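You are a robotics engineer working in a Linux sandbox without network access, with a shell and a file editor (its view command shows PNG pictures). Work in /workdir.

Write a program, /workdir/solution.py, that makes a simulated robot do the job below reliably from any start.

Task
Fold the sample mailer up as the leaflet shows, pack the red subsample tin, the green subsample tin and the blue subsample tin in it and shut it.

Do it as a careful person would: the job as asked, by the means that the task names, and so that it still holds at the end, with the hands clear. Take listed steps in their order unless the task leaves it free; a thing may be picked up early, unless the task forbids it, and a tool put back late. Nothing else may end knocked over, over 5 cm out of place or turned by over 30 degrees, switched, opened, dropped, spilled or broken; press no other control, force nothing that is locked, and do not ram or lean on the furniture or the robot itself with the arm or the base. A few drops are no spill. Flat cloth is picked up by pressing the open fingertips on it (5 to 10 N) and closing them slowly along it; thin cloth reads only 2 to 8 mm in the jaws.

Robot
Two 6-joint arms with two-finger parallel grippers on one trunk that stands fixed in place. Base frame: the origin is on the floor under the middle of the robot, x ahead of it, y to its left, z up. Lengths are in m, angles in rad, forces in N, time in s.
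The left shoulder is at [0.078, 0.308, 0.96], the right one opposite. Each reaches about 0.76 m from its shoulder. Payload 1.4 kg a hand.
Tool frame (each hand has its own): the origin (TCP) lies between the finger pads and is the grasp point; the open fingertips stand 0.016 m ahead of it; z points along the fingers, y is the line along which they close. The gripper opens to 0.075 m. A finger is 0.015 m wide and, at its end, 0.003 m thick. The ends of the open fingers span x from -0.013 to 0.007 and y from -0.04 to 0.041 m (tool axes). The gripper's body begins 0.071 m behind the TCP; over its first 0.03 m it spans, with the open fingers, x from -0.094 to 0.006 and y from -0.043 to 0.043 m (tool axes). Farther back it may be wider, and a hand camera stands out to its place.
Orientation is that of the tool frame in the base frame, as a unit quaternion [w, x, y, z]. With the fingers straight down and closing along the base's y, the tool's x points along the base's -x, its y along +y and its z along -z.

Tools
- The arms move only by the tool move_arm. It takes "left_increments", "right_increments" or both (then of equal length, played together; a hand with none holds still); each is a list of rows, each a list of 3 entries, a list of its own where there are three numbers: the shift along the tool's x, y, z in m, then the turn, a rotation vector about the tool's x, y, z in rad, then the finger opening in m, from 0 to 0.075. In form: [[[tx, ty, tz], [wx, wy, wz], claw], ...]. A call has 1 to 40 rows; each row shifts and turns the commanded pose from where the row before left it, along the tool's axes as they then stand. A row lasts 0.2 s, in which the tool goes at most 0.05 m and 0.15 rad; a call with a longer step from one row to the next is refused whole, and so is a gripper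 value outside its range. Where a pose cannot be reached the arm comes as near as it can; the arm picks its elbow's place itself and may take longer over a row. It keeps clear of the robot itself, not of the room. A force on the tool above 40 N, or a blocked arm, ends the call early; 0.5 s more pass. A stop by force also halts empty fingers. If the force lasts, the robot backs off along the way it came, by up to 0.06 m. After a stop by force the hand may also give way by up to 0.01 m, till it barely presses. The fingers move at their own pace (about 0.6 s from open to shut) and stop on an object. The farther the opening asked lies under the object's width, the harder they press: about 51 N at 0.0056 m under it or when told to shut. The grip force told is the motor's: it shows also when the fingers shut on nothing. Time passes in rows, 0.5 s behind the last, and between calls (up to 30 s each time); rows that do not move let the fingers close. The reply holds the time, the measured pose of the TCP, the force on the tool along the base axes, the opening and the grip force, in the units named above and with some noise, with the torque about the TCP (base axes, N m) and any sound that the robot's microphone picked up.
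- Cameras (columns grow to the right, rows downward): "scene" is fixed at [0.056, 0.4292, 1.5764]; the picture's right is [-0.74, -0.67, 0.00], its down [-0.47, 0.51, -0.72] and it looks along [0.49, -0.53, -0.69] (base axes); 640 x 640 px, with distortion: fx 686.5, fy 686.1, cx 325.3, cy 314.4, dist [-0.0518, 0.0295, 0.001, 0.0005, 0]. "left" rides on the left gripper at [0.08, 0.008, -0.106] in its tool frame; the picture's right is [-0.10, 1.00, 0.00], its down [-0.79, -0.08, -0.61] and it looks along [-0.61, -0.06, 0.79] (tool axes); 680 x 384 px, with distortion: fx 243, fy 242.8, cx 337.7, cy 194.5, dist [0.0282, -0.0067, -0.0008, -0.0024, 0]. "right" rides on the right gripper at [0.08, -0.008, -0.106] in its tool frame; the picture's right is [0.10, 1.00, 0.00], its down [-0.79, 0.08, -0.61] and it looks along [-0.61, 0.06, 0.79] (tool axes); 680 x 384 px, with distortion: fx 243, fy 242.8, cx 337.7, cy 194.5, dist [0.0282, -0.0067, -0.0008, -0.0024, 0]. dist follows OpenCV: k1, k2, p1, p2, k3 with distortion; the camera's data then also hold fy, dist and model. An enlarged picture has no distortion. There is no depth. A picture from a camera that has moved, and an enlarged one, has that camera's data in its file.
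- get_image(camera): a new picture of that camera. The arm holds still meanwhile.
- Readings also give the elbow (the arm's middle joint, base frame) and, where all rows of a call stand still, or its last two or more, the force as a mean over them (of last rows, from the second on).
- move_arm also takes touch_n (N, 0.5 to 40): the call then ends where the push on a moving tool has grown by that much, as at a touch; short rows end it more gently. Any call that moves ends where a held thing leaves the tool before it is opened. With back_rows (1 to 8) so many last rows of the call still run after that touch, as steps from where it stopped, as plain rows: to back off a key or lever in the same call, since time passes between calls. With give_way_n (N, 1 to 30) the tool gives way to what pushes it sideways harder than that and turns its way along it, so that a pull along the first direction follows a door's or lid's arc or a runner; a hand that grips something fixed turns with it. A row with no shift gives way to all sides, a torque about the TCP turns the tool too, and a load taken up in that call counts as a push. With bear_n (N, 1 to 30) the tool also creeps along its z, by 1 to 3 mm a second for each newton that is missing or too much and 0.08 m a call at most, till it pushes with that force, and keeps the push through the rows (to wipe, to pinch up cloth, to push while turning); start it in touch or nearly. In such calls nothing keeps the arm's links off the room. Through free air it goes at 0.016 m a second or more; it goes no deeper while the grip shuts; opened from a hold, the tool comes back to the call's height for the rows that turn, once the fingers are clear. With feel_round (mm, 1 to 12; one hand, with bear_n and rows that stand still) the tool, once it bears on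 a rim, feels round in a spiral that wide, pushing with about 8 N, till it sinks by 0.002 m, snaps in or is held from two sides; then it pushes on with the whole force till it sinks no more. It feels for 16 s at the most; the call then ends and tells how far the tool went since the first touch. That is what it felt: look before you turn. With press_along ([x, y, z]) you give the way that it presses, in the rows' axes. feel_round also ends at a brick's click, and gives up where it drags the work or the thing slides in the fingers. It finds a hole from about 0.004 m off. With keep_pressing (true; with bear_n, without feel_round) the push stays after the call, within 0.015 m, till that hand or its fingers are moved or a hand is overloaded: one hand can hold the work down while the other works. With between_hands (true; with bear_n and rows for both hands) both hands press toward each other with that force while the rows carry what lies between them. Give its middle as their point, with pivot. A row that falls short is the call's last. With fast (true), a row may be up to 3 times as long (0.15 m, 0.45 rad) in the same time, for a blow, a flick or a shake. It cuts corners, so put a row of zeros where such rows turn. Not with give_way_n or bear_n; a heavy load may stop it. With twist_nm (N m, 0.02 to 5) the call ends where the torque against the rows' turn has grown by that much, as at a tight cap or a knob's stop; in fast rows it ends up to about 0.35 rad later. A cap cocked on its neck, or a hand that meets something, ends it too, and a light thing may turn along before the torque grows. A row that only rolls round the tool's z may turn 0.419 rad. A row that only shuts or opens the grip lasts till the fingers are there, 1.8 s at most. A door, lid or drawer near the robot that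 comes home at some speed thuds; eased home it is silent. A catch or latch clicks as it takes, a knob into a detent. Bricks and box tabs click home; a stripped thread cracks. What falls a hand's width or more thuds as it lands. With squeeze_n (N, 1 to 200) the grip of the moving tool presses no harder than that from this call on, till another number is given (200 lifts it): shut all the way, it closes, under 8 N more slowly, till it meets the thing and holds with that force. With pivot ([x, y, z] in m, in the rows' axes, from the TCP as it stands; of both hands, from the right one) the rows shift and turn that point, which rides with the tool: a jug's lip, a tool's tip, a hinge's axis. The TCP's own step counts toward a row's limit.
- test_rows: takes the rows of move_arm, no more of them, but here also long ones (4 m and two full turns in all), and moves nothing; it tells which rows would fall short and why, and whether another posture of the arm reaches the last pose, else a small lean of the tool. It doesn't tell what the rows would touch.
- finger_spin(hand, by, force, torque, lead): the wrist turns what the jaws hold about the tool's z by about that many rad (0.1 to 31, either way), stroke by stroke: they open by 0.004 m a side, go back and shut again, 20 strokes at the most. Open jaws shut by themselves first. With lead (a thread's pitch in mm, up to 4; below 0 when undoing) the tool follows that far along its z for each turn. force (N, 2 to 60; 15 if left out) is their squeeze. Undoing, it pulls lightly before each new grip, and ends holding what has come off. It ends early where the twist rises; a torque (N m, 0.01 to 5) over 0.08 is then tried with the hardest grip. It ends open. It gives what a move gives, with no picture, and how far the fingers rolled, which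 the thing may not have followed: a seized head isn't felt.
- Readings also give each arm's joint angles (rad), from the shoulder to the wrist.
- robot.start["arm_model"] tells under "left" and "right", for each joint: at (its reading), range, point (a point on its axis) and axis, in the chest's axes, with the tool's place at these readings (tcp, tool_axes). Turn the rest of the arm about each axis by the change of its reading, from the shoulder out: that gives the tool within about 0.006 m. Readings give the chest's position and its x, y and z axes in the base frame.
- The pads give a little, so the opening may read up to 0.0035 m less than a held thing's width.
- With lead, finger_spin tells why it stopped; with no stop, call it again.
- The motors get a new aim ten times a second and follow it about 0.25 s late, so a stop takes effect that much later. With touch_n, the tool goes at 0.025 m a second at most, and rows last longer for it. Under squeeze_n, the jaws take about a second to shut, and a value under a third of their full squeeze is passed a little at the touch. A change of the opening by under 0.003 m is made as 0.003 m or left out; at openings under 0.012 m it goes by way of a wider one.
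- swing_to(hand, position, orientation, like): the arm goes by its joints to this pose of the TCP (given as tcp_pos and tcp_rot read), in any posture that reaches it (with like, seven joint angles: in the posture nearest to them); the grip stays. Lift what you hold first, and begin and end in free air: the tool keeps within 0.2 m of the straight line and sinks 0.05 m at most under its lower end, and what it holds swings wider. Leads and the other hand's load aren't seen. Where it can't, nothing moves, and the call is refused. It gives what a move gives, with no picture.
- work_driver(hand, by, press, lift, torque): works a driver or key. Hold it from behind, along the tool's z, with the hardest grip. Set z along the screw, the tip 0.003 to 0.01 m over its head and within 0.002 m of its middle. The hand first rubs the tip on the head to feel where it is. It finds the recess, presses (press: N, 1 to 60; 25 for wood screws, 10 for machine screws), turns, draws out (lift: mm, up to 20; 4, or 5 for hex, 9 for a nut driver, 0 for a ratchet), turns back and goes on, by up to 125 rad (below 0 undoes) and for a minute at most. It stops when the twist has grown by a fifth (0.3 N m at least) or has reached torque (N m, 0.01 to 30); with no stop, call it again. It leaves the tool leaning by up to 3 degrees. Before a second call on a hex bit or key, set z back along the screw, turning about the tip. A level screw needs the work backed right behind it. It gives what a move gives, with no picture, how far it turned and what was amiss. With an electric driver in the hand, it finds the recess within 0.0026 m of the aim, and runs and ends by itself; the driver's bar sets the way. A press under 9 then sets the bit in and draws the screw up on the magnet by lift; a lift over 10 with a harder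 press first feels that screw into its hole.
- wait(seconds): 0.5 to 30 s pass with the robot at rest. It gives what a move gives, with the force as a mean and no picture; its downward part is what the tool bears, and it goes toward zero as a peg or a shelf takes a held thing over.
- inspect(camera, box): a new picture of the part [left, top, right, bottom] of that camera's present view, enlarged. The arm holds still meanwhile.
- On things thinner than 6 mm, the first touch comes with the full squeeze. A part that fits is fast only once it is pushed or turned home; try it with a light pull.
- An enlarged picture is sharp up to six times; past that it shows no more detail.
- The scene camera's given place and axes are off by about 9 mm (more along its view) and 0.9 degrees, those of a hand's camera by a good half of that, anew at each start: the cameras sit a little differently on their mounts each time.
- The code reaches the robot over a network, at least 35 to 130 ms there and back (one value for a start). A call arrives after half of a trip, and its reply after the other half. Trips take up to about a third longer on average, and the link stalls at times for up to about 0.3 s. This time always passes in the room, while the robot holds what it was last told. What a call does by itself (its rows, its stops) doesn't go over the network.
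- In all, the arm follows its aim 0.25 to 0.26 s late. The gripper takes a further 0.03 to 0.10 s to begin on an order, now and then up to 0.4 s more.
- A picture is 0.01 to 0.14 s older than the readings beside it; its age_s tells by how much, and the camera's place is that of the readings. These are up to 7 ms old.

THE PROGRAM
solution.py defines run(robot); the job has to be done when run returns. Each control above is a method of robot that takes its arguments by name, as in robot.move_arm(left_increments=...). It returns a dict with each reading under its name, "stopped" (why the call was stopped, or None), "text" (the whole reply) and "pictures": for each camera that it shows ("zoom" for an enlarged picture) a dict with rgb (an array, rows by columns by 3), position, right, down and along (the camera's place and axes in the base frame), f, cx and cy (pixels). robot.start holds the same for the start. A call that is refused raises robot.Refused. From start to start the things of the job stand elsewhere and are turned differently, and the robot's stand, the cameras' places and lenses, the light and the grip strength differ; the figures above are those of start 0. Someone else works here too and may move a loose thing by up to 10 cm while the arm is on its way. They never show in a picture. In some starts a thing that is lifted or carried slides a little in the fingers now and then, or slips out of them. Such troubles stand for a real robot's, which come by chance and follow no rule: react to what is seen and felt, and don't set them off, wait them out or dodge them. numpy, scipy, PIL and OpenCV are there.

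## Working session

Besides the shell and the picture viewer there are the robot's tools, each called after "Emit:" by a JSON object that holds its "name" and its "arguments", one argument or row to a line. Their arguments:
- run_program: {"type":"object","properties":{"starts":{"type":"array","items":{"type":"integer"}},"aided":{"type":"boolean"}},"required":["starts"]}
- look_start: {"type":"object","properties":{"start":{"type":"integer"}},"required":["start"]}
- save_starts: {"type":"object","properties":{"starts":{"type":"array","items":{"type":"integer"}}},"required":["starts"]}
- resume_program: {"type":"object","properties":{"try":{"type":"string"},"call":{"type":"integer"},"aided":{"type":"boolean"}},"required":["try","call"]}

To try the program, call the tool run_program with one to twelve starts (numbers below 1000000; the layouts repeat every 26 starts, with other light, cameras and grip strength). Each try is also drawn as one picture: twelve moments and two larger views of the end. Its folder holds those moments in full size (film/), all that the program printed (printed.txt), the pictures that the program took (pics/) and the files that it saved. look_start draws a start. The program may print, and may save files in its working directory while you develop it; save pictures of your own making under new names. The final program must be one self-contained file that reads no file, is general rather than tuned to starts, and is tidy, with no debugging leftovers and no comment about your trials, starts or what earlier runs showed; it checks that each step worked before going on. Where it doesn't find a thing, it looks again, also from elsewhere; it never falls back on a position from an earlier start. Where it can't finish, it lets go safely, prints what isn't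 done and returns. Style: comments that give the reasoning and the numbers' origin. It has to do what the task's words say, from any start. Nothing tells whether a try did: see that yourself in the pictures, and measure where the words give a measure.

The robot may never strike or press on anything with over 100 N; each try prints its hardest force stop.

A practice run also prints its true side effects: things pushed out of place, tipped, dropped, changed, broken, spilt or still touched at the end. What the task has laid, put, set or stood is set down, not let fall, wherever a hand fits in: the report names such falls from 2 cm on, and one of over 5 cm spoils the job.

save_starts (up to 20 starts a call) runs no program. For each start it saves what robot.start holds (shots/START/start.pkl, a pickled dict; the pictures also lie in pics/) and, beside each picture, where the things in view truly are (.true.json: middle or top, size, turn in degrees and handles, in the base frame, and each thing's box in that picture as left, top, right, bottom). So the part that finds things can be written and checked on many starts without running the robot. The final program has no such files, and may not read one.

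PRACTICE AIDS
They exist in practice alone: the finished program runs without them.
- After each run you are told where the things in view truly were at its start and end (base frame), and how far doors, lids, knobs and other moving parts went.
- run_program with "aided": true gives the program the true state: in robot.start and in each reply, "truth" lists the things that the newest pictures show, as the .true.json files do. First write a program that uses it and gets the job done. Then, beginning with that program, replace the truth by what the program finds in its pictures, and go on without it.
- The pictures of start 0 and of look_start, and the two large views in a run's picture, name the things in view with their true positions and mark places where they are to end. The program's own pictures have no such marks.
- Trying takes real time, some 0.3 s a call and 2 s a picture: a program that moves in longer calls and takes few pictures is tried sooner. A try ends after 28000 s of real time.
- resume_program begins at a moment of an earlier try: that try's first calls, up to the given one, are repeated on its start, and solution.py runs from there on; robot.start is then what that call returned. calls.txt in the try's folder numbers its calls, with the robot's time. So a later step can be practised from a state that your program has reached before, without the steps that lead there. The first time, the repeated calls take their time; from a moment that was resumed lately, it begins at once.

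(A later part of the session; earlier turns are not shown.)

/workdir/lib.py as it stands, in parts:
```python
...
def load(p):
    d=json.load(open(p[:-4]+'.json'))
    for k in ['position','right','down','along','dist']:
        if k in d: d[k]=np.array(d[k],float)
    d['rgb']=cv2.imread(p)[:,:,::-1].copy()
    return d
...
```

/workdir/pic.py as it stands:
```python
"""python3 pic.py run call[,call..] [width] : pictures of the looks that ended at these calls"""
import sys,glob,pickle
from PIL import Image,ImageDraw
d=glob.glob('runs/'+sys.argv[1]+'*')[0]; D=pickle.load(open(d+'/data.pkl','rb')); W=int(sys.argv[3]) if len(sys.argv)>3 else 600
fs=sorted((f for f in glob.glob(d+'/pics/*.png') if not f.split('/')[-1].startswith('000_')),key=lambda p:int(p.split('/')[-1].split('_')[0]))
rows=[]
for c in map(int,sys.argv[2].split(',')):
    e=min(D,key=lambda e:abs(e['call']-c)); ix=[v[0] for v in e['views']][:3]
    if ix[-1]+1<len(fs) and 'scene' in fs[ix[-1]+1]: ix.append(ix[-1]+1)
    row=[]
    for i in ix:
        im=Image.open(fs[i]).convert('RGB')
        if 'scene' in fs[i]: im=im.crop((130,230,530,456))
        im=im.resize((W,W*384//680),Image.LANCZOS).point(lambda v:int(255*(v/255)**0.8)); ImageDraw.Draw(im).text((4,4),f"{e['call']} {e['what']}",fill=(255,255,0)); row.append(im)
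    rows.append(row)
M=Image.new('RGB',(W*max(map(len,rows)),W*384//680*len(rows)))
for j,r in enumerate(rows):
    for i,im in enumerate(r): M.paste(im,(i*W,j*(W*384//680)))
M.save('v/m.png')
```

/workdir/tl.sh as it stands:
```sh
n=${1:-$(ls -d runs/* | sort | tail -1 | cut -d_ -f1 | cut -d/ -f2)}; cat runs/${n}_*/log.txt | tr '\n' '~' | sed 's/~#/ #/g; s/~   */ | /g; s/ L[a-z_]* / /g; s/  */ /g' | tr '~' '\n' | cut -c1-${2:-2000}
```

Emit:
{"name": "run_program", "arguments": {
  "starts": [26,27,30,35,36,39,42,46],
  "aided": true
}}

```text
start 26: the program did not end by itself; ended at 372 s after 207 calls; force stops 0; side effects: mailer is still touched; picture: runs/121_start26/film.png
truly, at the start (base frame, m): sample mailer middle [0.474, -0.143, 0.741], turned -88.0 degrees; subsample tin middle [0.545, 0.081, 0.749], turned 179.0 degrees; sample mailer inside top [0.478, -0.143, 0.743], turned -88.0 degrees; subsample tin middle [0.511, 0.187, 0.749], turned 0.0 degrees; subsample tin middle [0.594, -0.366, 0.749], turned 173.0 degrees; sample mailer right front ear middle [0.398, -0.258, 0.741], turned to -0.0 degrees (shut 90.0, open 0.0); sample mailer right outer wall middle [0.477, -0.266, 0.741], turned to -0.0 degrees (shut 90.0, open 0.0); sample mailer right wall top middle [0.478, -0.298, 0.741], turned to -0.0 degrees (shut 90.0, open 0.0); sample mailer front wall middle [0.394, -0.146, 0.741], turned to -0.0 degrees (shut 90.0, open 0.0); sample mailer right inner wall middle [0.479, -0.33, 0.741], turned to 0.0 degrees (shut 90.0, open 0.0); sample mailer right back ear middle [0.556, -0.253, 0.741], turned to 0.0 degrees (shut 90.0, open 0.0); sample mailer back wall middle [0.555, -0.141, 0.741], turned to -0.0 degrees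 (shut 90.0, open 0.0); sample mailer left front ear middle [0.392, -0.033, 0.741], turned to -0.0 degrees (shut 90.0, open 0.0); sample mailer left outer wall middle [0.47, -0.021, 0.741], turned to -0.0 degrees (shut 90.0, open 0.0); sample mailer right lid wing middle [0.637, -0.242, 0.741], turned to 0.0 degrees (shut 90.0, open 0.0); sample mailer lid middle [0.633, -0.139, 0.741], turned to -0.0 degrees (shut 90.0, open 0.0)
truly, at the end (base frame, m): sample mailer middle [0.446, -0.04, 0.741], turned -89.0 degrees; subsample tin middle [0.617, 0.194, 0.749], turned -167.0 degrees; sample mailer inside top [0.45, -0.04, 0.743], turned -89.0 degrees; subsample tin middle [0.509, 0.317, 0.749], turned 16.0 degrees; subsample tin middle [0.594, -0.366, 0.749], turned 173.0 degrees; sample mailer front wall middle [0.376, -0.042, 0.764], turned to 51.8 degrees (shut 90.0, open 0.0); sample mailer back wall middle [0.523, -0.038, 0.755], turned to 28.6 degrees (shut 90.0, open 0.0); sample mailer left outer wall middle [0.443, 0.082, 0.742], turned to 0.7 degrees (shut 90.0, open 0.0); sample mailer left front ear middle [0.375, 0.071, 0.763], turned to 0.1 degrees (shut 90.0, open 0.0); sample mailer left back ear middle [0.519, 0.074, 0.755], turned to 0.2 degrees (shut 90.0, open 0.0); sample mailer left wall top middle [0.442, 0.115, 0.742], turned to -0.7 degrees (shut 90.0, open 0.0); sample mailer left inner wall middle [0.442, 0.145, 0.749], turned to 13.4 degrees (shut 90.0, open 0.0); sample mailer lid middle [0.592, -0.037, 0.793], turned to 0.1 degrees (shut 90.0, open 0.0); sample mailer right outer wall middle [0.448, -0.163, 0.742], turned to 0.7 degrees (shut 90.0, open 0.0); sample mailer right front ear middle [0.38, -0.154, 0.763], turned to 0.1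 degrees (shut 90.0, open 0.0); sample mailer right back ear middle [0.524, -0.151, 0.755], turned to 0.5 degrees (shut 90.0, open 0.0)
truly, parts that move: sample mailer right front ear turns from 90 (shut) to 0 (open) degrees: -0 at the start, -0 to 0.2 on the way, 0.1 at the end; sample mailer right outer wall turns from 90 (shut) to 0 (open) degrees: -0 at the start, -0.2 to 1.7 on the way, 0.7 at the end; sample mailer right wall top turns from 90 (shut) to 0 (open) degrees: -0 at the start, -0.8 to 3.1 on the way, -0.7 at the end; sample mailer front wall turns from 90 (shut) to 0 (open) degrees: -0 at the start, -0 to 104.8 on the way, 51.8 at the end; sample mailer right inner wall turns from 90 (shut) to 0 (open) degrees: 0 at the start, 0 to 37.9 on the way, 13.4 at the end; sample mailer right back ear turns from 90 (shut) to 0 (open) degrees: 0 at the start, 0 to 0.6 on the way, 0.5 at the end; sample mailer back wall turns from 90 (shut) to 0 (open) degrees: -0 at the start, -0.1 to 72.7 on the way, 28.6 at the end; sample mailer left front ear turns from 90 (shut) to 0 (open) degrees: -0 at the start, -0 to 0.1 on the way, 0.1 at the end

start 27: the program ran to its end; ended at 1306 s after 628 calls; force stops 0; side effects: mailer front is still touched; picture: runs/121_start27/film.png
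truly, at the start (base frame, m): sample mailer middle [0.463, 0.139, 0.741], turned -122.0 degrees; subsample tin middle [0.721, 0.241, 0.749], turned -27.0 degrees; sample mailer inside top [0.466, 0.137, 0.743], turned -122.0 degrees; subsample tin middle [0.544, 0.466, 0.749], turned 164.0 degrees; subsample tin middle [0.571, -0.214, 0.749], turned 26.0 degrees; sample mailer right inner wall middle [0.364, -0.019, 0.741], turned to -0.0 degrees (shut 90.0, open 0.0); sample mailer front wall middle [0.395, 0.182, 0.741], turned to 0.0 degrees (shut 90.0, open 0.0); sample mailer right wall top middle [0.381, 0.008, 0.741], turned to -0.0 degrees (shut 90.0, open 0.0); sample mailer left front ear middle [0.455, 0.277, 0.741], turned to -0.0 degrees (shut 90.0, open 0.0); sample mailer right front ear middle [0.336, 0.086, 0.741], turned to -0.0 degrees (shut 90.0, open 0.0); sample mailer right outer wall middle [0.398, 0.035, 0.741], turned to -0.0 degrees (shut 90.0, open 0.0); sample mailer left outer wall middle [0.528, 0.243, 0.741], turned to -0.0 degrees (shut 90.0, open 0.0); sample mailer right back ear middle [0.47, 0.002, 0.741], turned to 0.0 degrees (shut 90.0, open 0.0); sample mailer left wall top middle [0.545, 0.271, 0.741], turned to -0.0 degrees (shut 90.0, open 0.0); sample mailer left inner wall middle [0.562, 0.297, 0.741], turned to -0.0 degrees (shut 90.0, open 0.0); sample mailer back wall middle [0.531, 0.097, 0.741], turned to -0.0 degrees (shut 90.0, open 0.0)
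truly, at the end (base frame, m): sample mailer middle [0.42, -0.018, 0.742], turned -96.0 degrees; subsample tin middle [0.42, 0.037, 0.752], turned -118.0 degrees; sample mailer inside top [0.424, -0.019, 0.743], turned -96.0 degrees; subsample tin middle [0.412, -0.013, 0.752], turned 49.0 degrees; subsample tin middle [0.412, -0.062, 0.753], turned 97.0 degrees; sample mailer left inner wall middle [0.429, 0.068, 0.772], turned to 97.5 degrees (shut 90.0, open 0.0); sample mailer left wall top middle [0.429, 0.071, 0.8], turned to 81.7 degrees (shut 90.0, open 0.0); sample mailer front wall middle [0.369, -0.013, 0.77], turned to 90.7 degrees (shut 90.0, open 0.0); sample mailer left outer wall middle [0.43, 0.075, 0.771], turned to 89.6 degrees (shut 90.0, open 0.0); sample mailer left back ear middle [0.459, 0.068, 0.769], turned to 89.4 degrees (shut 90.0, open 0.0); sample mailer back wall middle [0.472, -0.024, 0.771], turned to 89.4 degrees (shut 90.0, open 0.0); sample mailer left lid wing middle [0.502, 0.077, 0.846], turned to 0.2 degrees (shut 90.0, open 0.0); sample mailer lid middle [0.491, -0.026, 0.846], turned to -21.9 degrees (shut 90.0, open 0.0); sample mailer right inner wall middle [0.411, -0.104, 0.772], turned to 95.3 degrees (shut 90.0, open 0.0); sample mailer right wall top middle [0.411, -0.108, 0.8], turned to 83.9 degrees (shut 90.0, open 0.0); sample mailer right outer wall middle [0.41, -0.111, 0.771], turned to 89.5 degrees (shut 90.0, open 0.0)
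truly, parts that move: sample mailer right inner wall turns from 90 (shut) to 0 (open) degrees: -0 at the start, -0 to 110.8 on the way, 95.3 at the end; sample mailer front wall turns from 90 (shut) to 0 (open) degrees: 0 at the start, 0 to 103.2 on the way, 90.7 at the end; sample mailer right wall top turns from 90 (shut) to 0 (open) degrees: -0 at the start, -0.9 to 86.7 on the way, 83.9 at the end; sample mailer left front ear turns from 90 (shut) to 0 (open) degrees: -0 at the start, -0 to 141.3 on the way, 89.5 at the end; sample mailer right front ear turns from 90 (shut) to 0 (open) degrees: -0 at the start, -0 to 137.2 on the way, 89.4 at the end; sample mailer right outer wall turns from 90 (shut) to 0 (open) degrees: -0 at the start, -0.1 to 90.4 on the way, 89.5 at the end; sample mailer left outer wall turns from 90 (shut) to 0 (open) degrees: -0 at the start, -0.2 to 90.5 on the way, 89.6 at the end; sample mailer right back ear turns from 90 (shut) to 0 (open) degrees: 0 at the start, -38.9 to 134.1 on the way, 89.4 at the end

start 30: the program ran to its end; ended at 944 s after 469 calls; force stops 1, the hardest at 40 N; side effects: none; picture: runs/121_start30/film.png
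truly, at the start (base frame, m): sample mailer middle [0.371, -0.073, 0.741], turned -80.0 degrees; subsample tin middle [0.492, 0.24, 0.749], turned 175.0 degrees; sample mailer inside top [0.375, -0.073, 0.743], turned -80.0 degrees; subsample tin middle [0.472, 0.141, 0.749], turned 151.0 degrees; subsample tin middle [0.467, -0.323, 0.749], turned -48.0 degrees; sample mailer left inner wall middle [0.338, 0.11, 0.741], turned to -0.0 degrees (shut 90.0, open 0.0); sample mailer left wall top middle [0.344, 0.079, 0.741], turned to -0.0 degrees (shut 90.0, open 0.0); sample mailer right front ear middle [0.313, -0.198, 0.741], turned to -0.0 degrees (shut 90.0, open 0.0); sample mailer right outer wall middle [0.393, -0.194, 0.741], turned to -0.0 degrees (shut 90.0, open 0.0); sample mailer left outer wall middle [0.35, 0.047, 0.741], turned to -0.0 degrees (shut 90.0, open 0.0); sample mailer right wall top middle [0.399, -0.226, 0.741], turned to -0.0 degrees (shut 90.0, open 0.0); sample mailer left front ear middle [0.274, 0.023, 0.741], turned to -0.0 degrees (shut 90.0, open 0.0); sample mailer right inner wall middle [0.404, -0.257, 0.741], turned to -0.0 degrees (shut 90.0, open 0.0); sample mailer front wall middle [0.292, -0.088, 0.741], turned to 0.0 degrees (shut 90.0, open 0.0); sample mailer right back ear middle [0.469, -0.17, 0.741], turned to 0.0 degrees (shut 90.0, open 0.0); sample mailer left back ear middle [0.429, 0.051, 0.741], turned to 0.0 degrees (shut 90.0, open 0.0)
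truly, at the end (base frame, m): sample mailer middle [0.425, -0.042, 0.741], turned -97.0 degrees; subsample tin middle [0.494, 0.321, 0.749], turned -174.0 degrees; sample mailer inside top [0.429, -0.042, 0.743], turned -97.0 degrees; subsample tin middle [0.574, 0.179, 0.749], turned 159.0 degrees; subsample tin middle [0.539, -0.318, 0.749], turned -48.0 degrees; sample mailer left inner wall middle [0.444, 0.109, 0.813], turned to 14.5 degrees (shut 90.0, open 0.0); sample mailer right inner wall middle [0.401, -0.226, 0.748], turned to 12.6 degrees (shut 90.0, open 0.0); sample mailer left wall top middle [0.442, 0.093, 0.785], turned to 1.0 degrees (shut 90.0, open 0.0); sample mailer right lid wing middle [0.494, -0.155, 0.845], turned to -0.6 degrees (shut 90.0, open 0.0); sample mailer right front ear middle [0.361, -0.134, 0.776], turned to 66.1 degrees (shut 90.0, open 0.0); sample mailer right wall top middle [0.405, -0.196, 0.742], turned to -0.6 degrees (shut 90.0, open 0.0); sample mailer left front ear middle [0.387, 0.057, 0.777], turned to 82.3 degrees (shut 90.0, open 0.0); sample mailer right outer wall middle [0.409, -0.163, 0.742], turned to 0.1 degrees (shut 90.0, open 0.0); sample mailer right back ear middle [0.451, -0.138, 0.774], turned to 83.8 degrees (shut 90.0, open 0.0); sample mailer left outer wall middle [0.439, 0.071, 0.762], turned to 45.5 degrees (shut 90.0, open 0.0); sample mailer left lid wing middle [0.52, 0.05, 0.845], turned to 0.3 degrees (shut 90.0, open 0.0)
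truly, parts that move: sample mailer left inner wall turns from 90 (shut) to 0 (open) degrees: -0 at the start, -0 to 36.8 on the way, 14.5 at the end; sample mailer left wall top turns from 90 (shut) to 0 (open) degrees: -0 at the start, -0.9 to 10.6 on the way, 1 at the end; sample mailer right front ear turns from 90 (shut) to 0 (open) degrees: -0 at the start, -0 to 140 on the way, 66.1 at the end; sample mailer right outer wall turns from 90 (shut) to 0 (open) degrees: -0 at the start, -0.1 to 2.5 on the way, 0.1 at the end; sample mailer left outer wall turns from 90 (shut) to 0 (open) degrees: -0 at the start, -0.2 to 90.4 on the way, 45.5 at the end; sample mailer right wall top turns from 90 (shut) to 0 (open) degrees: -0 at the start, -1 to 3.9 on the way, -0.6 at the end; sample mailer left front ear turns from 90 (shut) to 0 (open) degrees: -0 at the start, -0 to 140.3 on the way, 82.3 at the end; sample mailer right inner wall turns from 90 (shut) to 0 (open) degrees: -0 at the start, -0 to 37.4 on the way, 12.6 at the end

start 35: the program ran to its end; ended at 1378 s after 676 calls; force stops 0; side effects: mailer front is still touched; picture: runs/121_start35/film.png
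truly, at the start (base frame, m): sample mailer middle [0.477, -0.241, 0.741], turned 59.0 degrees; subsample tin middle [0.621, 0.099, 0.749], turned 81.0 degrees; sample mailer inside top [0.474, -0.239, 0.743], turned 59.0 degrees; subsample tin middle [0.444, 0.213, 0.749], turned -40.0 degrees; subsample tin middle [0.562, -0.471, 0.749], turned -156.0 degrees; sample mailer left lid wing middle [0.287, -0.248, 0.741], turned to 0.0 degrees (shut 90.0, open 0.0); sample mailer left back ear middle [0.352, -0.297, 0.741], turned to 0.0 degrees (shut 90.0, open 0.0); sample mailer right lid wing middle [0.393, -0.071, 0.741], turned to 0.0 degrees (shut 90.0, open 0.0); sample mailer tuck flap middle [0.276, -0.121, 0.741], turned to -0.0 degrees (shut 90.0, open 0.0); sample mailer lid middle [0.341, -0.159, 0.741], turned to -0.0 degrees (shut 90.0, open 0.0); sample mailer back wall middle [0.408, -0.2, 0.741], turned to -0.0 degrees (shut 90.0, open 0.0); sample mailer left outer wall middle [0.414, -0.346, 0.741], turned to -0.0 degrees (shut 90.0, open 0.0); sample mailer left wall top middle [0.398, -0.374, 0.741], turned to 0.0 degrees (shut 90.0, open 0.0); sample mailer left inner wall middle [0.382, -0.401, 0.741], turned to 0.0 degrees (shut 90.0, open 0.0); sample mailer right back ear middle [0.467, -0.104, 0.741], turned to 0.0 degrees (shut 90.0, open 0.0); sample mailer left front ear middle [0.487, -0.378, 0.741], turned to -0.0 degrees (shut 90.0, open 0.0)
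truly, at the end (base frame, m): sample mailer middle [0.429, -0.023, 0.741], turned -97.0 degrees; subsample tin middle [0.429, 0.02, 0.752], turned 4.0 degrees; sample mailer inside top [0.433, -0.023, 0.743], turned -97.0 degrees; subsample tin middle [0.417, -0.066, 0.752], turned -121.0 degrees; subsample tin middle [0.422, -0.025, 0.752], turned -54.0 degrees; sample mailer left wall top middle [0.44, 0.067, 0.8], turned to 87.1 degrees (shut 90.0, open 0.0); sample mailer left inner wall middle [0.439, 0.063, 0.772], turned to 92.1 degrees (shut 90.0, open 0.0); sample mailer left outer wall middle [0.44, 0.07, 0.771], turned to 89.5 degrees (shut 90.0, open 0.0); sample mailer front wall middle [0.378, -0.017, 0.77], turned to 91.1 degrees (shut 90.0, open 0.0); sample mailer left back ear middle [0.469, 0.063, 0.769], turned to 89.4 degrees (shut 90.0, open 0.0); sample mailer back wall middle [0.48, -0.029, 0.771], turned to 89.4 degrees (shut 90.0, open 0.0); sample mailer left lid wing middle [0.512, 0.071, 0.846], turned to 0.0 degrees (shut 90.0, open 0.0); sample mailer lid middle [0.5, -0.032, 0.846], turned to -22.4 degrees (shut 90.0, open 0.0); sample mailer right inner wall middle [0.418, -0.109, 0.772], turned to 91.7 degrees (shut 90.0, open 0.0); sample mailer right wall top middle [0.417, -0.112, 0.8], turned to 87.5 degrees (shut 90.0, open 0.0); sample mailer right outer wall middle [0.417, -0.116, 0.771], turned to 89.5 degrees (shut 90.0, open 0.0)
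truly, parts that move: sample mailer left lid wing turns from 90 (shut) to 0 (open) degrees: 0 at the start, -0.1 to 0.5 on the way, 0 at the end; sample mailer left back ear turns from 90 (shut) to 0 (open) degrees: 0 at the start, -69.2 to 142.7 on the way, 89.4 at the end; sample mailer right lid wing turns from 90 (shut) to 0 (open) degrees: 0 at the start, -22.3 to 26.8 on the way, -7.8 at the end; sample mailer tuck flap turns from 90 (shut) to 0 (open) degrees: -0 at the start, -13.7 to 0.3 on the way, -0.7 at the end; sample mailer lid turns from 90 (shut) to 0 (open) degrees: -0 at the start, -48.5 to 8.8 on the way, -22.4 at the end; sample mailer back wall turns from 90 (shut) to 0 (open) degrees: -0 at the start, -0 to 159.8 on the way, 89.4 at the end; sample mailer left outer wall turns from 90 (shut) to 0 (open) degrees: -0 at the start, -0.2 to 90.5 on the way, 89.5 at the end; sample mailer left wall top turns from 90 (shut) to 0 (open) degrees: 0 at the start, -0.7 to 98.3 on the way, 87.1 at the end

start 36: the program ran to its end; ended at 1444 s after 729 calls; force stops 0; side effects: mailer front is still touched; picture: runs/121_start36/film.png
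truly, at the start (base frame, m): sample mailer middle [0.46, -0.147, 0.741], turned -7.0 degrees; subsample tin middle [0.387, 0.285, 0.749], turned 127.0 degrees; sample mailer inside top [0.461, -0.143, 0.743], turned -7.0 degrees; subsample tin middle [0.677, 0.117, 0.749], turned -16.0 degrees; subsample tin middle [0.585, -0.324, 0.749], turned 100.0 degrees; sample mailer left lid wing middle [0.378, 0.024, 0.741], turned to 0.0 degrees (shut 90.0, open 0.0); sample mailer left front ear middle [0.339, -0.211, 0.741], turned to -0.0 degrees (shut 90.0, open 0.0); sample mailer left back ear middle [0.359, -0.055, 0.741], turned to 0.0 degrees (shut 90.0, open 0.0); sample mailer left outer wall middle [0.339, -0.132, 0.741], turned to -0.0 degrees (shut 90.0, open 0.0); sample mailer left wall top middle [0.307, -0.128, 0.741], turned to -0.0 degrees (shut 90.0, open 0.0); sample mailer left inner wall middle [0.276, -0.124, 0.741], turned to -0.0 degrees (shut 90.0, open 0.0); sample mailer front wall middle [0.45, -0.227, 0.741], turned to 0.0 degrees (shut 90.0, open 0.0); sample mailer lid middle [0.481, 0.011, 0.741], turned to -0.0 degrees (shut 90.0, open 0.0); sample mailer tuck flap middle [0.49, 0.086, 0.741], turned to -0.0 degrees (shut 90.0, open 0.0); sample mailer back wall middle [0.471, -0.067, 0.741], turned to -0.0 degrees (shut 90.0, open 0.0); sample mailer right front ear middle [0.562, -0.24, 0.741], turned to -0.0 degrees (shut 90.0, open 0.0)
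truly, at the end (base frame, m): sample mailer middle [0.424, -0.018, 0.742], turned -95.0 degrees; subsample tin middle [0.426, 0.027, 0.752], turned 44.0 degrees; sample mailer inside top [0.428, -0.018, 0.743], turned -95.0 degrees; subsample tin middle [0.422, -0.025, 0.752], turned -85.0 degrees; subsample tin middle [0.414, -0.068, 0.753], turned -175.0 degrees; sample mailer left wall top middle [0.432, 0.072, 0.8], turned to 82.6 degrees (shut 90.0, open 0.0); sample mailer left inner wall middle [0.431, 0.068, 0.772], turned to 96.6 degrees (shut 90.0, open 0.0); sample mailer front wall middle [0.372, -0.013, 0.77], turned to 90.1 degrees (shut 90.0, open 0.0); sample mailer left outer wall middle [0.432, 0.075, 0.771], turned to 89.6 degrees (shut 90.0, open 0.0); sample mailer left back ear middle [0.461, 0.069, 0.769], turned to 89.4 degrees (shut 90.0, open 0.0); sample mailer back wall middle [0.475, -0.022, 0.771], turned to 89.3 degrees (shut 90.0, open 0.0); sample mailer left lid wing middle [0.503, 0.078, 0.846], turned to 0.2 degrees (shut 90.0, open 0.0); sample mailer lid middle [0.494, -0.024, 0.846], turned to -21.1 degrees (shut 90.0, open 0.0); sample mailer right inner wall middle [0.416, -0.104, 0.772], turned to 95.8 degrees (shut 90.0, open 0.0); sample mailer right wall top middle [0.415, -0.108, 0.8], turned to 83.5 degrees (shut 90.0, open 0.0); sample mailer right outer wall middle [0.415, -0.111, 0.771], turned to 89.5 degrees (shut 90.0, open 0.0)
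truly, parts that move: sample mailer left lid wing turns from 90 (shut) to 0 (open) degrees: 0 at the start, 0 to 0.4 on the way, 0.2 at the end; sample mailer left front ear turns from 90 (shut) to 0 (open) degrees: -0 at the start, -0 to 141.1 on the way, 89.4 at the end; sample mailer left back ear turns from 90 (shut) to 0 (open) degrees: 0 at the start, -63.2 to 134.1 on the way, 89.4 at the end; sample mailer left outer wall turns from 90 (shut) to 0 (open) degrees: -0 at the start, -0.1 to 90.5 on the way, 89.6 at the end; sample mailer left wall top turns from 90 (shut) to 0 (open) degrees: -0 at the start, -0.6 to 86 on the way, 82.6 at the end; sample mailer left inner wall turns from 90 (shut) to 0 (open) degrees: -0 at the start, -0 to 111.2 on the way, 96.6 at the end; sample mailer front wall turns from 90 (shut) to 0 (open) degrees: 0 at the start, 0 to 103 on the way, 90.1 at the end; sample mailer lid turns from 90 (shut) to 0 (open) degrees: -0 at the start, -46.8 to 8.4 on the way, -21.1 at the end

start 39: the program ran to its end; ended at 509 s after 257 calls; force stops 0; side effects: mailer is still touched; picture: runs/121_start39/film.png
truly, at the start (base frame, m): sample mailer middle [0.375, -0.171, 0.741], turned -136.0 degrees; subsample tin middle [0.294, 0.106, 0.749], turned -40.0 degrees; sample mailer inside top [0.378, -0.174, 0.743], turned -136.0 degrees; subsample tin middle [0.541, 0.161, 0.749], turned 125.0 degrees; subsample tin middle [0.544, -0.459, 0.749], turned 126.0 degrees; sample mailer left front ear middle [0.402, -0.036, 0.741], turned to -0.0 degrees (shut 90.0, open 0.0); sample mailer front wall middle [0.32, -0.113, 0.741], turned to 0.0 degrees (shut 90.0, open 0.0); sample mailer right front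 ear middle [0.239, -0.191, 0.741], turned to -0.0 degrees (shut 90.0, open 0.0); sample mailer right outer wall middle [0.286, -0.255, 0.741], turned to -0.0 degrees (shut 90.0, open 0.0); sample mailer right wall top middle [0.263, -0.278, 0.741], turned to -0.0 degrees (shut 90.0, open 0.0); sample mailer right inner wall middle [0.24, -0.299, 0.741], turned to -0.0 degrees (shut 90.0, open 0.0); sample mailer left outer wall middle [0.464, -0.086, 0.741], turned to -0.0 degrees (shut 90.0, open 0.0); sample mailer right back ear middle [0.348, -0.306, 0.741], turned to 0.0 degrees (shut 90.0, open 0.0); sample mailer left wall top middle [0.487, -0.064, 0.741], turned to -0.0 degrees (shut 90.0, open 0.0); sample mailer back wall middle [0.431, -0.229, 0.741], turned to -0.0 degrees (shut 90.0, open 0.0); sample mailer left inner wall middle [0.51, -0.042, 0.741], turned to -0.0 degrees (shut 90.0, open 0.0)
truly, at the end (base frame, m): sample mailer middle [0.37, -0.025, 0.741], turned -96.0 degrees; subsample tin middle [0.298, 0.345, 0.749], turned 9.0 degrees; sample mailer inside top [0.374, -0.025, 0.743], turned -96.0 degrees; subsample tin middle [0.6, 0.262, 0.749], turned 137.0 degrees; subsample tin middle [0.544, -0.459, 0.749], turned 126.0 degrees; sample mailer back wall middle [0.45, -0.033, 0.747], turned to 10.7 degrees (shut 90.0, open 0.0); sample mailer left outer wall middle [0.382, 0.097, 0.742], turned to 0.9 degrees (shut 90.0, open 0.0); sample mailer left back ear middle [0.46, 0.079, 0.747], turned to 0.6 degrees (shut 90.0, open 0.0); sample mailer left wall top middle [0.386, 0.129, 0.742], turned to -0.6 degrees (shut 90.0, open 0.0); sample mailer front wall middle [0.29, -0.017, 0.746], turned to 8.5 degrees (shut 90.0, open 0.0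); sample mailer left front ear middle [0.303, 0.095, 0.746], turned to 0.1 degrees (shut 90.0, open 0.0); sample mailer left inner wall middle [0.389, 0.16, 0.749], turned to 12.8 degrees (shut 90.0, open 0.0); sample mailer lid middle [0.527, -0.041, 0.761], turned to -0.0 degrees (shut 90.0, open 0.0); sample mailer left lid wing middle [0.537, 0.062, 0.762], turned to 0.4 degrees (shut 90.0, open 0.0); sample mailer right back ear middle [0.437, -0.145, 0.747], turned to 0.2 degrees (shut 90.0, open 0.0); sample mailer right outer wall middle [0.358, -0.147, 0.742], turned to 0.7 degrees (shut 90.0, open 0.0)
truly, parts that move: sample mailer left front ear turns from 90 (shut) to 0 (open) degrees: -0 at the start, -0.1 to 0.1 on the way, 0.1 at the end; sample mailer front wall turns from 90 (shut) to 0 (open) degrees: 0 at the start, 0 to 28.3 on the way, 8.5 at the end; sample mailer right front ear turns from 90 (shut) to 0 (open) degrees: -0 at the start, -0 to 0.2 on the way, 0.1 at the end; sample mailer right outer wall turns from 90 (shut) to 0 (open) degrees: -0 at the start, -0.2 to 1.3 on the way, 0.7 at the end; sample mailer right wall top turns from 90 (shut) to 0 (open) degrees: -0 at the start, -0.9 to 4.5 on the way, -0.7 at the end; sample mailer right inner wall turns from 90 (shut) to 0 (open) degrees: -0 at the start, -0 to 36.8 on the way, 13 at the end; sample mailer left outer wall turns from 90 (shut) to 0 (open) degrees: -0 at the start, -0.2 to 2.9 on the way, 0.9 at the end; sample mailer right back ear turns from 90 (shut) to 0 (open) degrees: 0 at the start, 0 to 0.3 on the way, 0.2 at the end

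start 42: the program ran to its end; ended at 1459 s after 705 calls; force stops 0; side effects: mailer front is still touched; picture: runs/121_start42/film.png
truly, at the start (base frame, m): sample mailer middle [0.463, -0.224, 0.741], turned 165.0 degrees; subsample tin middle [0.456, 0.127, 0.749], turned -116.0 degrees; sample mailer inside top [0.461, -0.227, 0.743], turned 165.0 degrees; subsample tin middle [0.514, -0.038, 0.749], turned -82.0 degrees; subsample tin middle [0.653, -0.468, 0.749], turned 108.0 degrees; sample mailer right back ear middle [0.333, -0.27, 0.741], turned to 0.0 degrees (shut 90.0, open 0.0); sample mailer right wall top middle [0.313, -0.183, 0.741], turned to -0.0 degrees (shut 90.0, open 0.0); sample mailer right outer wall middle [0.344, -0.191, 0.741], turned to -0.0 degrees (shut 90.0, open 0.0); sample mailer right inner wall middle [0.283, -0.174, 0.741], turned to -0.0 degrees (shut 90.0, open 0.0); sample mailer right lid wing middle [0.321, -0.35, 0.741], turned to 0.0 degrees (shut 90.0, open 0.0); sample mailer back wall middle [0.441, -0.301, 0.741], turned to -0.0 degrees (shut 90.0, open 0.0); sample mailer right front ear middle [0.375, -0.118, 0.741], turned to -0.0 degrees (shut 90.0, open 0.0); sample mailer lid middle [0.42, -0.377, 0.741], turned to -0.0 degrees (shut 90.0, open 0.0); sample mailer front wall middle [0.484, -0.146, 0.741], turned to 0.0 degrees (shut 90.0, open 0.0); sample mailer tuck flap middle [0.401, -0.45, 0.741], turned to -0.0 degrees (shut 90.0, open 0.0); sample mailer left back ear middle [0.55, -0.33, 0.741], turned to 0.0 degrees (shut 90.0, open 0.0)
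truly, at the end (base frame, m): sample mailer middle [0.429, -0.017, 0.742], turned -96.0 degrees; subsample tin middle [0.429, 0.024, 0.752], turned 177.0 degrees; sample mailer inside top [0.433, -0.018, 0.743], turned -96.0 degrees; subsample tin middle [0.422, -0.063, 0.753], turned -36.0 degrees; subsample tin middle [0.426, -0.019, 0.752], turned 180.0 degrees; sample mailer left wall top middle [0.438, 0.073, 0.8], turned to 81.3 degrees (shut 90.0, open 0.0); sample mailer left inner wall middle [0.437, 0.069, 0.772], turned to 97.9 degrees (shut 90.0, open 0.0); sample mailer front wall middle [0.378, -0.012, 0.77], turned to 90.7 degrees (shut 90.0, open 0.0); sample mailer left outer wall middle [0.438, 0.076, 0.771], turned to 89.6 degrees (shut 90.0, open 0.0); sample mailer left back ear middle [0.467, 0.07, 0.769], turned to 89.4 degrees (shut 90.0, open 0.0); sample mailer back wall middle [0.48, -0.022, 0.771], turned to 89.4 degrees (shut 90.0, open 0.0); sample mailer left lid wing middle [0.511, 0.078, 0.846], turned to 0.1 degrees (shut 90.0, open 0.0); sample mailer lid middle [0.501, -0.024, 0.845], turned to -22.9 degrees (shut 90.0, open 0.0); sample mailer right inner wall middle [0.42, -0.103, 0.772], turned to 97.2 degrees (shut 90.0, open 0.0); sample mailer right wall top middle [0.42, -0.107, 0.8], turned to 82.0 degrees (shut 90.0, open 0.0); sample mailer right outer wall middle [0.42, -0.11, 0.771], turned to 89.6 degrees (shut 90.0, open 0.0)
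truly, parts that move: sample mailer right back ear turns from 90 (shut) to 0 (open) degrees: 0 at the start, -43.4 to 142.4 on the way, 89.4 at the end; sample mailer right wall top turns from 90 (shut) to 0 (open) degrees: -0 at the start, -0.9 to 83.8 on the way, 82 at the end; sample mailer right outer wall turns from 90 (shut) to 0 (open) degrees: -0 at the start, -0.1 to 90.4 on the way, 89.6 at the end; sample mailer right inner wall turns from 90 (shut) to 0 (open) degrees: -0 at the start, -0 to 111.3 on the way, 97.2 at the end; sample mailer right lid wing turns from 90 (shut) to 0 (open) degrees: 0 at the start, -18.5 to 28 on the way, -3.8 at the end; sample mailer back wall turns from 90 (shut) to 0 (open) degrees: -0 at the start, -0 to 152.3 on the way, 89.4 at the end; sample mailer right front ear turns from 90 (shut) to 0 (open) degrees: -0 at the start, -0.1 to 138.8 on the way, 89.5 at the end; sample mailer lid turns from 90 (shut) to 0 (open) degrees: -0 at the start, -49.3 to 7.6 on the way, -22.9 at the end

start 46: the program ran to its end; ended at 1386 s after 653 calls; force stops 0; side effects: mailer front is still touched; picture: runs/121_start46/film.png
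truly, at the start (base frame, m): sample mailer middle [0.485, -0.113, 0.741], turned 50.0 degrees; subsample tin middle [0.506, 0.1, 0.749], turned -42.0 degrees; sample mailer inside top [0.482, -0.11, 0.743], turned 50.0 degrees; subsample tin middle [0.412, 0.194, 0.749], turned 155.0 degrees; subsample tin middle [0.445, -0.557, 0.749], turned -172.0 degrees; sample mailer tuck flap middle [0.306, 0.038, 0.741], turned to -0.0 degrees (shut 90.0, open 0.0); sample mailer lid middle [0.363, -0.01, 0.741], turned to -0.0 degrees (shut 90.0, open 0.0); sample mailer right lid wing middle [0.43, 0.069, 0.741], turned to 0.0 degrees (shut 90.0, open 0.0); sample mailer left lid wing middle [0.297, -0.089, 0.741], turned to 0.0 degrees (shut 90.0, open 0.0); sample mailer back wall middle [0.424, -0.061, 0.741], turned to -0.0 degrees (shut 90.0, open 0.0); sample mailer right back ear middle [0.497, 0.024, 0.741], turned to 0.0 degrees (shut 90.0, open 0.0); sample mailer left back ear middle [0.353, -0.148, 0.741], turned to 0.0 degrees (shut 90.0, open 0.0); sample mailer left wall top middle [0.386, -0.232, 0.741], turned to -0.0 degrees (shut 90.0, open 0.0); sample mailer left inner wall middle [0.366, -0.256, 0.741], turned to -0.0 degrees (shut 90.0, open 0.0); sample mailer left outer wall middle [0.407, -0.207, 0.741], turned to -0.0 degrees (shut 90.0, open 0.0); sample mailer right outer wall middle [0.564, -0.019, 0.741], turned to -0.0 degrees (shut 90.0, open 0.0)
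truly, at the end (base frame, m): sample mailer middle [0.414, -0.018, 0.742], turned -96.0 degrees; subsample tin middle [0.414, 0.035, 0.752], turned -112.0 degrees; sample mailer inside top [0.418, -0.018, 0.743], turned -96.0 degrees; subsample tin middle [0.408, -0.011, 0.752], turned 75.0 degrees; subsample tin middle [0.408, -0.063, 0.753], turned -52.0 degrees; sample mailer left inner wall middle [0.422, 0.068, 0.773], turned to 101.5 degrees (shut 90.0, open 0.0); sample mailer left wall top middle [0.422, 0.072, 0.8], turned to 77.6 degrees (shut 90.0, open 0.0); sample mailer front wall middle [0.363, -0.013, 0.77], turned to 91.1 degrees (shut 90.0, open 0.0); sample mailer left outer wall middle [0.423, 0.075, 0.771], turned to 89.6 degrees (shut 90.0, open 0.0); sample mailer left back ear middle [0.451, 0.069, 0.769], turned to 89.5 degrees (shut 90.0, open 0.0); sample mailer back wall middle [0.465, -0.023, 0.771], turned to 89.4 degrees (shut 90.0, open 0.0); sample mailer left lid wing middle [0.494, 0.078, 0.846], turned to 0.2 degrees (shut 90.0, open 0.0); sample mailer lid middle [0.484, -0.025, 0.846], turned to -20.8 degrees (shut 90.0, open 0.0); sample mailer right inner wall middle [0.405, -0.104, 0.772], turned to 94.8 degrees (shut 90.0, open 0.0); sample mailer right wall top middle [0.405, -0.108, 0.8], turned to 84.5 degrees (shut 90.0, open 0.0); sample mailer right outer wall middle [0.405, -0.111, 0.771], turned to 89.5 degrees (shut 90.0, open 0.0)
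truly, parts that move: sample mailer tuck flap turns from 90 (shut) to 0 (open) degrees: -0 at the start, -9.6 to 0.3 on the way, -0.6 at the end; sample mailer lid turns from 90 (shut) to 0 (open) degrees: -0 at the start, -45.9 to 9.2 on the way, -20.8 at the end; sample mailer right lid wing turns from 90 (shut) to 0 (open) degrees: 0 at the start, -22 to 26.9 on the way, -8 at the end; sample mailer left lid wing turns from 90 (shut) to 0 (open) degrees: 0 at the start, 0 to 0.5 on the way, 0.2 at the end; sample mailer back wall turns from 90 (shut) to 0 (open) degrees: -0 at the start, -0.1 to 150.5 on the way, 89.4 at the end; sample mailer right back ear turns from 90 (shut) to 0 (open) degrees: 0 at the start, -36.8 to 137.5 on the way, 89.4 at the end; sample mailer left back ear turns from 90 (shut) to 0 (open) degrees: 0 at the start, -36.8 to 131.4 on the way, 89.5 at the end; sample mailer left wall top turns from 90 (shut) to 0 (open) degrees: -0 at the start, -0.9 to 80.7 on the way, 77.6 at the end
```

```bash
cd /workdir; for s in 26 27 30 39; do echo == $s; cat runs/121_start$s/log.txt | tr '\n' '~' | sed 's/~   */ | /g' | tr '~' '\n' | cut -c1-420 | tail -$([ $s = 30 ] && echo 14 || echo 5); done; tail -5 runs/121_start26/printed.txt; tail -3 runs/121_start26/calls.txt | cut -c1-200
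```

```text
== 26
136 crease the front wall | 148 M8,-3,2 fw=4   
148 crease the front wall | 160 M7,0,2 fw=12   
160 crease the back wall | 167 M7,1,2     | 182 M8,-1,3 fw=13 bw=29   
182 raise the front wall | 200 M9,0,4 fw=52   
200 raise the back wall
== 27
589 crease the right wing | 602 M-13,-7,1 l=-21 rlw=-6   
602 crease the right wing | 615 M-13,-7,1 l=-21 rlw=-6   
615 crease the right wing | 628 M-13,-7,1 l=-22 rlw=-6   
GIVEN UP cannot crease the right wing
calls 628 pics 158 time 1305 real 1794
== 30
240 raise the back wall | 247 M12,-4,6     | 273 M13,-15,8 bw=135 rlw=-15    | STOP 278 row 2 (left hand): the arm was blocked; the c | TROUBLE 278 stopped in row 2 (left hand): the arm was blo raise_back/_logged/move/send | 287 M45,-50,-18 bw=81 rlw=0   
287 fold the right back ear in | 299 M-5,-1,-0 fw=87    | 311 M-6,-1,-0 rbe=60   
311 fold the right back ear in | 321 M-5,-0,-0 bw=68 rbe=87   
321 fold the right front ear in | 335 M-5,0,-0 rfe=82   
335 fold the left back ear in | 341 M-1,12,-2 fw=52    | 353 M3,-1,-0 fw=88    | 365 M3,-1,-0 bw=75 lbe=56   
365 fold the left back ear in | 376 M3,-0,0 bw=69 lbe=81   
376 fold the left front ear in | 390 M4,-0,0 lfe=83   
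390 raise the left side wall | 410 M4,-0,0 low=50 lwt=2 liw=13   
410 stand the back wall up | TROUBLE 410 the left hand cannot reach [0.533 0.103 0.891 poke_back/travel/_logged/move/command_for/posture | 416 M11,8,1 fw=52 rfe=67   
416 stand the back wall up | 427 M6,6,-1 fw=88    | TROUBLE 427 the left hand cannot reach [0.534 0.099 0.894 poke_back/travel/_logged/move/command_for/posture | 433 M10,14,-0 fw=52   
433 stand the back wall up | 445 M6,2,-1 fw=88 bw=74    | TROUBLE 445 the left hand cannot reach [0.527 0.099 0.895 poke_back/travel/_logged/move/command_for/posture | STOP 446 row 2 (right hand): force at 40 N (the readin | 451 M24,7,3 fw=52   
451 stand the back wall up | 463 M8,-0,-1 fw=88    | TROUBLE 463 the left hand cannot reach [0.523 0.097 0.895 poke_back/travel/_logged/move/command_for/posture | 469 M12,13,-2 fw=52   
GIVEN UP cannot stand the back wall up
calls 469 pics 117 time 943 real 1346
== 39
188 crease the back wall | 195 M-3,-4,-1 fw=57 bw!11 fw!10 t11 ag0.72  | 211 M-1,-3,-0 fw=11 bw=2   
211 crease the back wall | 218 M-2,-4,-0 fw=48 bw!10 fw!9 t10 ag0.78  | 234 M-1,-4,-0 fw=10 bw=10   
234 crease the back wall | 241 M-3,-5,-1 fw=50 bw=2 rfe=5 bw!11 fw!9 t11 ag0.76  | 257 M-2,-5,0 fw=10 bw=11   
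GIVEN UP cannot crease the back wall
calls 257 pics 80 time 508 real 801
205 372.0 s move_arm
206 372.2 s inspect
207 372.3 s inspect
```

```bash
cd /workdir && diff old/src_117/e_hands.py src/e_hands.py | grep -v "^>" | head -40 | cut -c1-150; diff old/src_117/a_arm.py src/a_arm.py; for s in 27 35 36 42 46; do grep -A3 -m1 "crease the right wing" runs/121_start$s/log.txt | tr '\n' '|'; echo; done; sed -n 590,603p runs/121_start27/calls.txt | cut -c1-100 | tr '\n' ';'; dmesg 2>/dev/null | tail -3
```

```text
81c81
<         """Fit the mailer to both cameras' pictures. A right fit has over 78 percent of its edges on
---
90c90
<                 if fits[-1].agreement() > 0.74:
---
164,171c164,172
<         for hand, arm in self.arms.items():
<             if np.linalg.norm(arm.tip - self.station(hand).tip) > 0.02:
<                 here = Aim(arm.tip, arm.axes, min(max(arm.width + 0.012, 0.025), 0.075))
<                 for aim in (here, here.drawn_back(0.025), here.drawn_back(0.06)):
<                     try:
<                         self.rig.move({hand: aim}, hold=1, squeeze_n=200)
<                     except Trouble:
<                         pass
---
281c282
<         self.press_down(-38, 24, -22, 0, 0.036, 22, {"back": 26, "front": 10})
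---
287c288
<         mailer = self.press_down(-38, 24, -22, 0, 0.036, 22)
---
477,478c478,480
<         upright = astride(self.mailer, side, self.mailer.at(side * 103.6, -18, 47), 0, -27, 0.0275, 1)
<         self.rig.move({hand: self.arms[hand].aim.but(opening=0.026, push=(0, 0, 0))}, hold=2, squeeze_n=200)
---
480c482,483
<         self.look({outer: 90, top: 83, inner: 97} if hand in self.latched else {outer: 70, top: 45, inner: 45})
---
487c490
<             return astride(mailer, side, mailer.at(side * 94.6, -18, z), 0, -27, opening, 1)
---
492c495
<             return astride(mailer, side, mailer.at(side * 85.1, -18, 61 - depth), -lean, -27, width / 1000, -1, -8 * UP).but(opening=0)
---
598,599c601,602
<     def shut(self):
<         """Bend the tuck flap down, swing the lid over with it into the front wall, and press it home."""
---
603c606
117a118
>         self.sag = SAG.copy()
230c231
<         return self.chain(q + self.lead * self.play - SAG + self.load / GAIN)[:2]
---
>         return self.chain(q + self.lead * self.play - self.sag + self.load / GAIN)[:2]
245c246
<         centre = self.q - SAG + self.load / GAIN
---
>         centre = self.q - self.sag + self.load / GAIN
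371c372,376
<         return self.move(paths, step=0.1, swing=0.3, hold=hold)
---
>         starts = {hand: self.arms[hand].q for hand in goals}
>         if not self.move(paths, step=0.1, swing=0.3, hold=hold):
>             for hand, start in starts.items():      # no two arms sag alike: learn it from the joints that moved
>                 arm = self.arms[hand]
>                 arm.sag = arm.sag + 0.2 * np.clip(arm.q_read - arm.q, -0.03, 0.03) * (np.abs(arm.q - start) > 0.02)
565 crease the right wing|   576 M-11,-7,0 fw=89   |   589 M-12,-7,1 l=-22 rlw=-6   |589 crease the right wing|
613 crease the right wing|   624 M-3,3,-1 fw=89   |   637 M-4,3,-1 l=-23 rlw=-7   |637 crease the right wing|
665 crease the right wing|   677 M-8,-6,1 fw=89   |   690 M-10,-7,1 l=-22 rlw=-8   |690 crease the right wing|
642 crease the right wing|   653 M-12,-4,1 fw=89   |   666 M-13,-4,1 l=-23 rlw=-6   |666 crease the right wing|
590 crease the right wing|   601 M-11,-3,1 fw=89   |   614 M-12,-3,1 l=-21 rlw=-10   |614 crease the right wing|
590 1204.7 s move_arm;591 1206.6 s move_arm;592 1208.1 s move_arm;593 1209.7 s move_arm;594 1215.4 s move_arm;595 1220.1 s wait;596 1222.1 s move_arm;597 1224.2 s move_arm;598 1225.7 s move_arm;599 1228.5 s move_arm;600 1232.8 s move_arm;601 1233.1 s inspect;602 1233.5 s inspect;603 1240.7 s move_arm;
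```

```bash
cd /workdir && python3 - <<'E'
import pickle,numpy as np
np.set_printoptions(suppress=True,linewidth=200)
for r,a,b in (('121_start27',589,602),('116_start3',569,584)):
    M=pickle.load(open(f'runs/{r}/moves.pkl','rb'))
    for x in M:
        if a<x['call']<=b: print(x['call'],x['h'][0],x['by'],np.round(x['at'],3),np.round(x['tip']*1000),x['stop'],np.round(x['q'],2))
E
python3 pic.py 121_start27 589,602 1300
```

```text
590 r ['crack_wing', 'travel'] [ 0.466 -0.172  0.897] [ 1. -2. -0.] None [-0.06  0.6   1.62  0.83  0.39 -1.19]
591 r ['<lambda>', 'crack_wing'] [ 0.472 -0.116  0.856] [-4. -2.  3.] None [ 0.07  0.63  1.79  0.3   0.43 -0.83]
594 r ['<lambda>', 'crack_wing'] [ 0.452 -0.101  0.858] [0. 2. 1.] None [ 0.75  0.37  2.25 -0.34  2.46  0.58]
596 r ['<lambda>', 'crack_wing'] [ 0.453 -0.108  0.858] [-1. -6. -1.] None [ 0.47  0.25  2.54 -0.81  1.65  0.08]
598 r ['<lambda>', 'crack_wing'] [ 0.403 -0.13   0.883] [-0. -1.  1.] None [ 0.48 -0.04  2.72 -0.69  1.66  0.09]
599 r ['crack_wing', 'travel'] [ 0.444 -0.175  0.86 ] [ 4. -5. -1.] None [-0.07  0.43  2.09  0.14  0.47 -0.83]
600 r ['stand_back', 'travel'] [ 0.35  -0.285  0.925] [-2.  1.  0.] None [-0.08  0.18  1.78  1.11  1.42  0.11]
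570 r ['crack_wing', 'travel'] [ 0.464 -0.184  0.897] [ 2. -0. -5.] None [-0.11  0.6   1.63  0.9   0.34 -1.3 ]
571 r ['<lambda>', 'crack_wing'] [ 0.47  -0.128  0.856] [-0.  1. -4.] None [ 0.04  0.61  1.82  0.34  0.37 -0.92]
574 r ['<lambda>', 'crack_wing'] [ 0.451 -0.113  0.858] [-0.  2. -4.] None [ 0.74  0.33  2.32 -0.41  2.41  0.55]
576 r ['<lambda>', 'crack_wing'] [ 0.451 -0.12   0.858] [-1.  0. -4.] None [ 0.43  0.22  2.6  -0.86  1.58  0.06]
578 r ['<lambda>', 'crack_wing'] [ 0.401 -0.142  0.882] [ 2. -0. -2.] None [ 0.45 -0.09  2.78 -0.72  1.58  0.06]
579 r ['crack_wing', 'travel'] [ 0.442 -0.187  0.86 ] [ 3.  0. -4.] None [-0.11  0.41  2.1   0.2   0.41 -0.94]
580 r ['stand_back', 'travel'] [ 0.35  -0.285  0.925] [-0. -1. -3.] None [-0.08  0.16  1.8   1.09  1.38  0.09]
```

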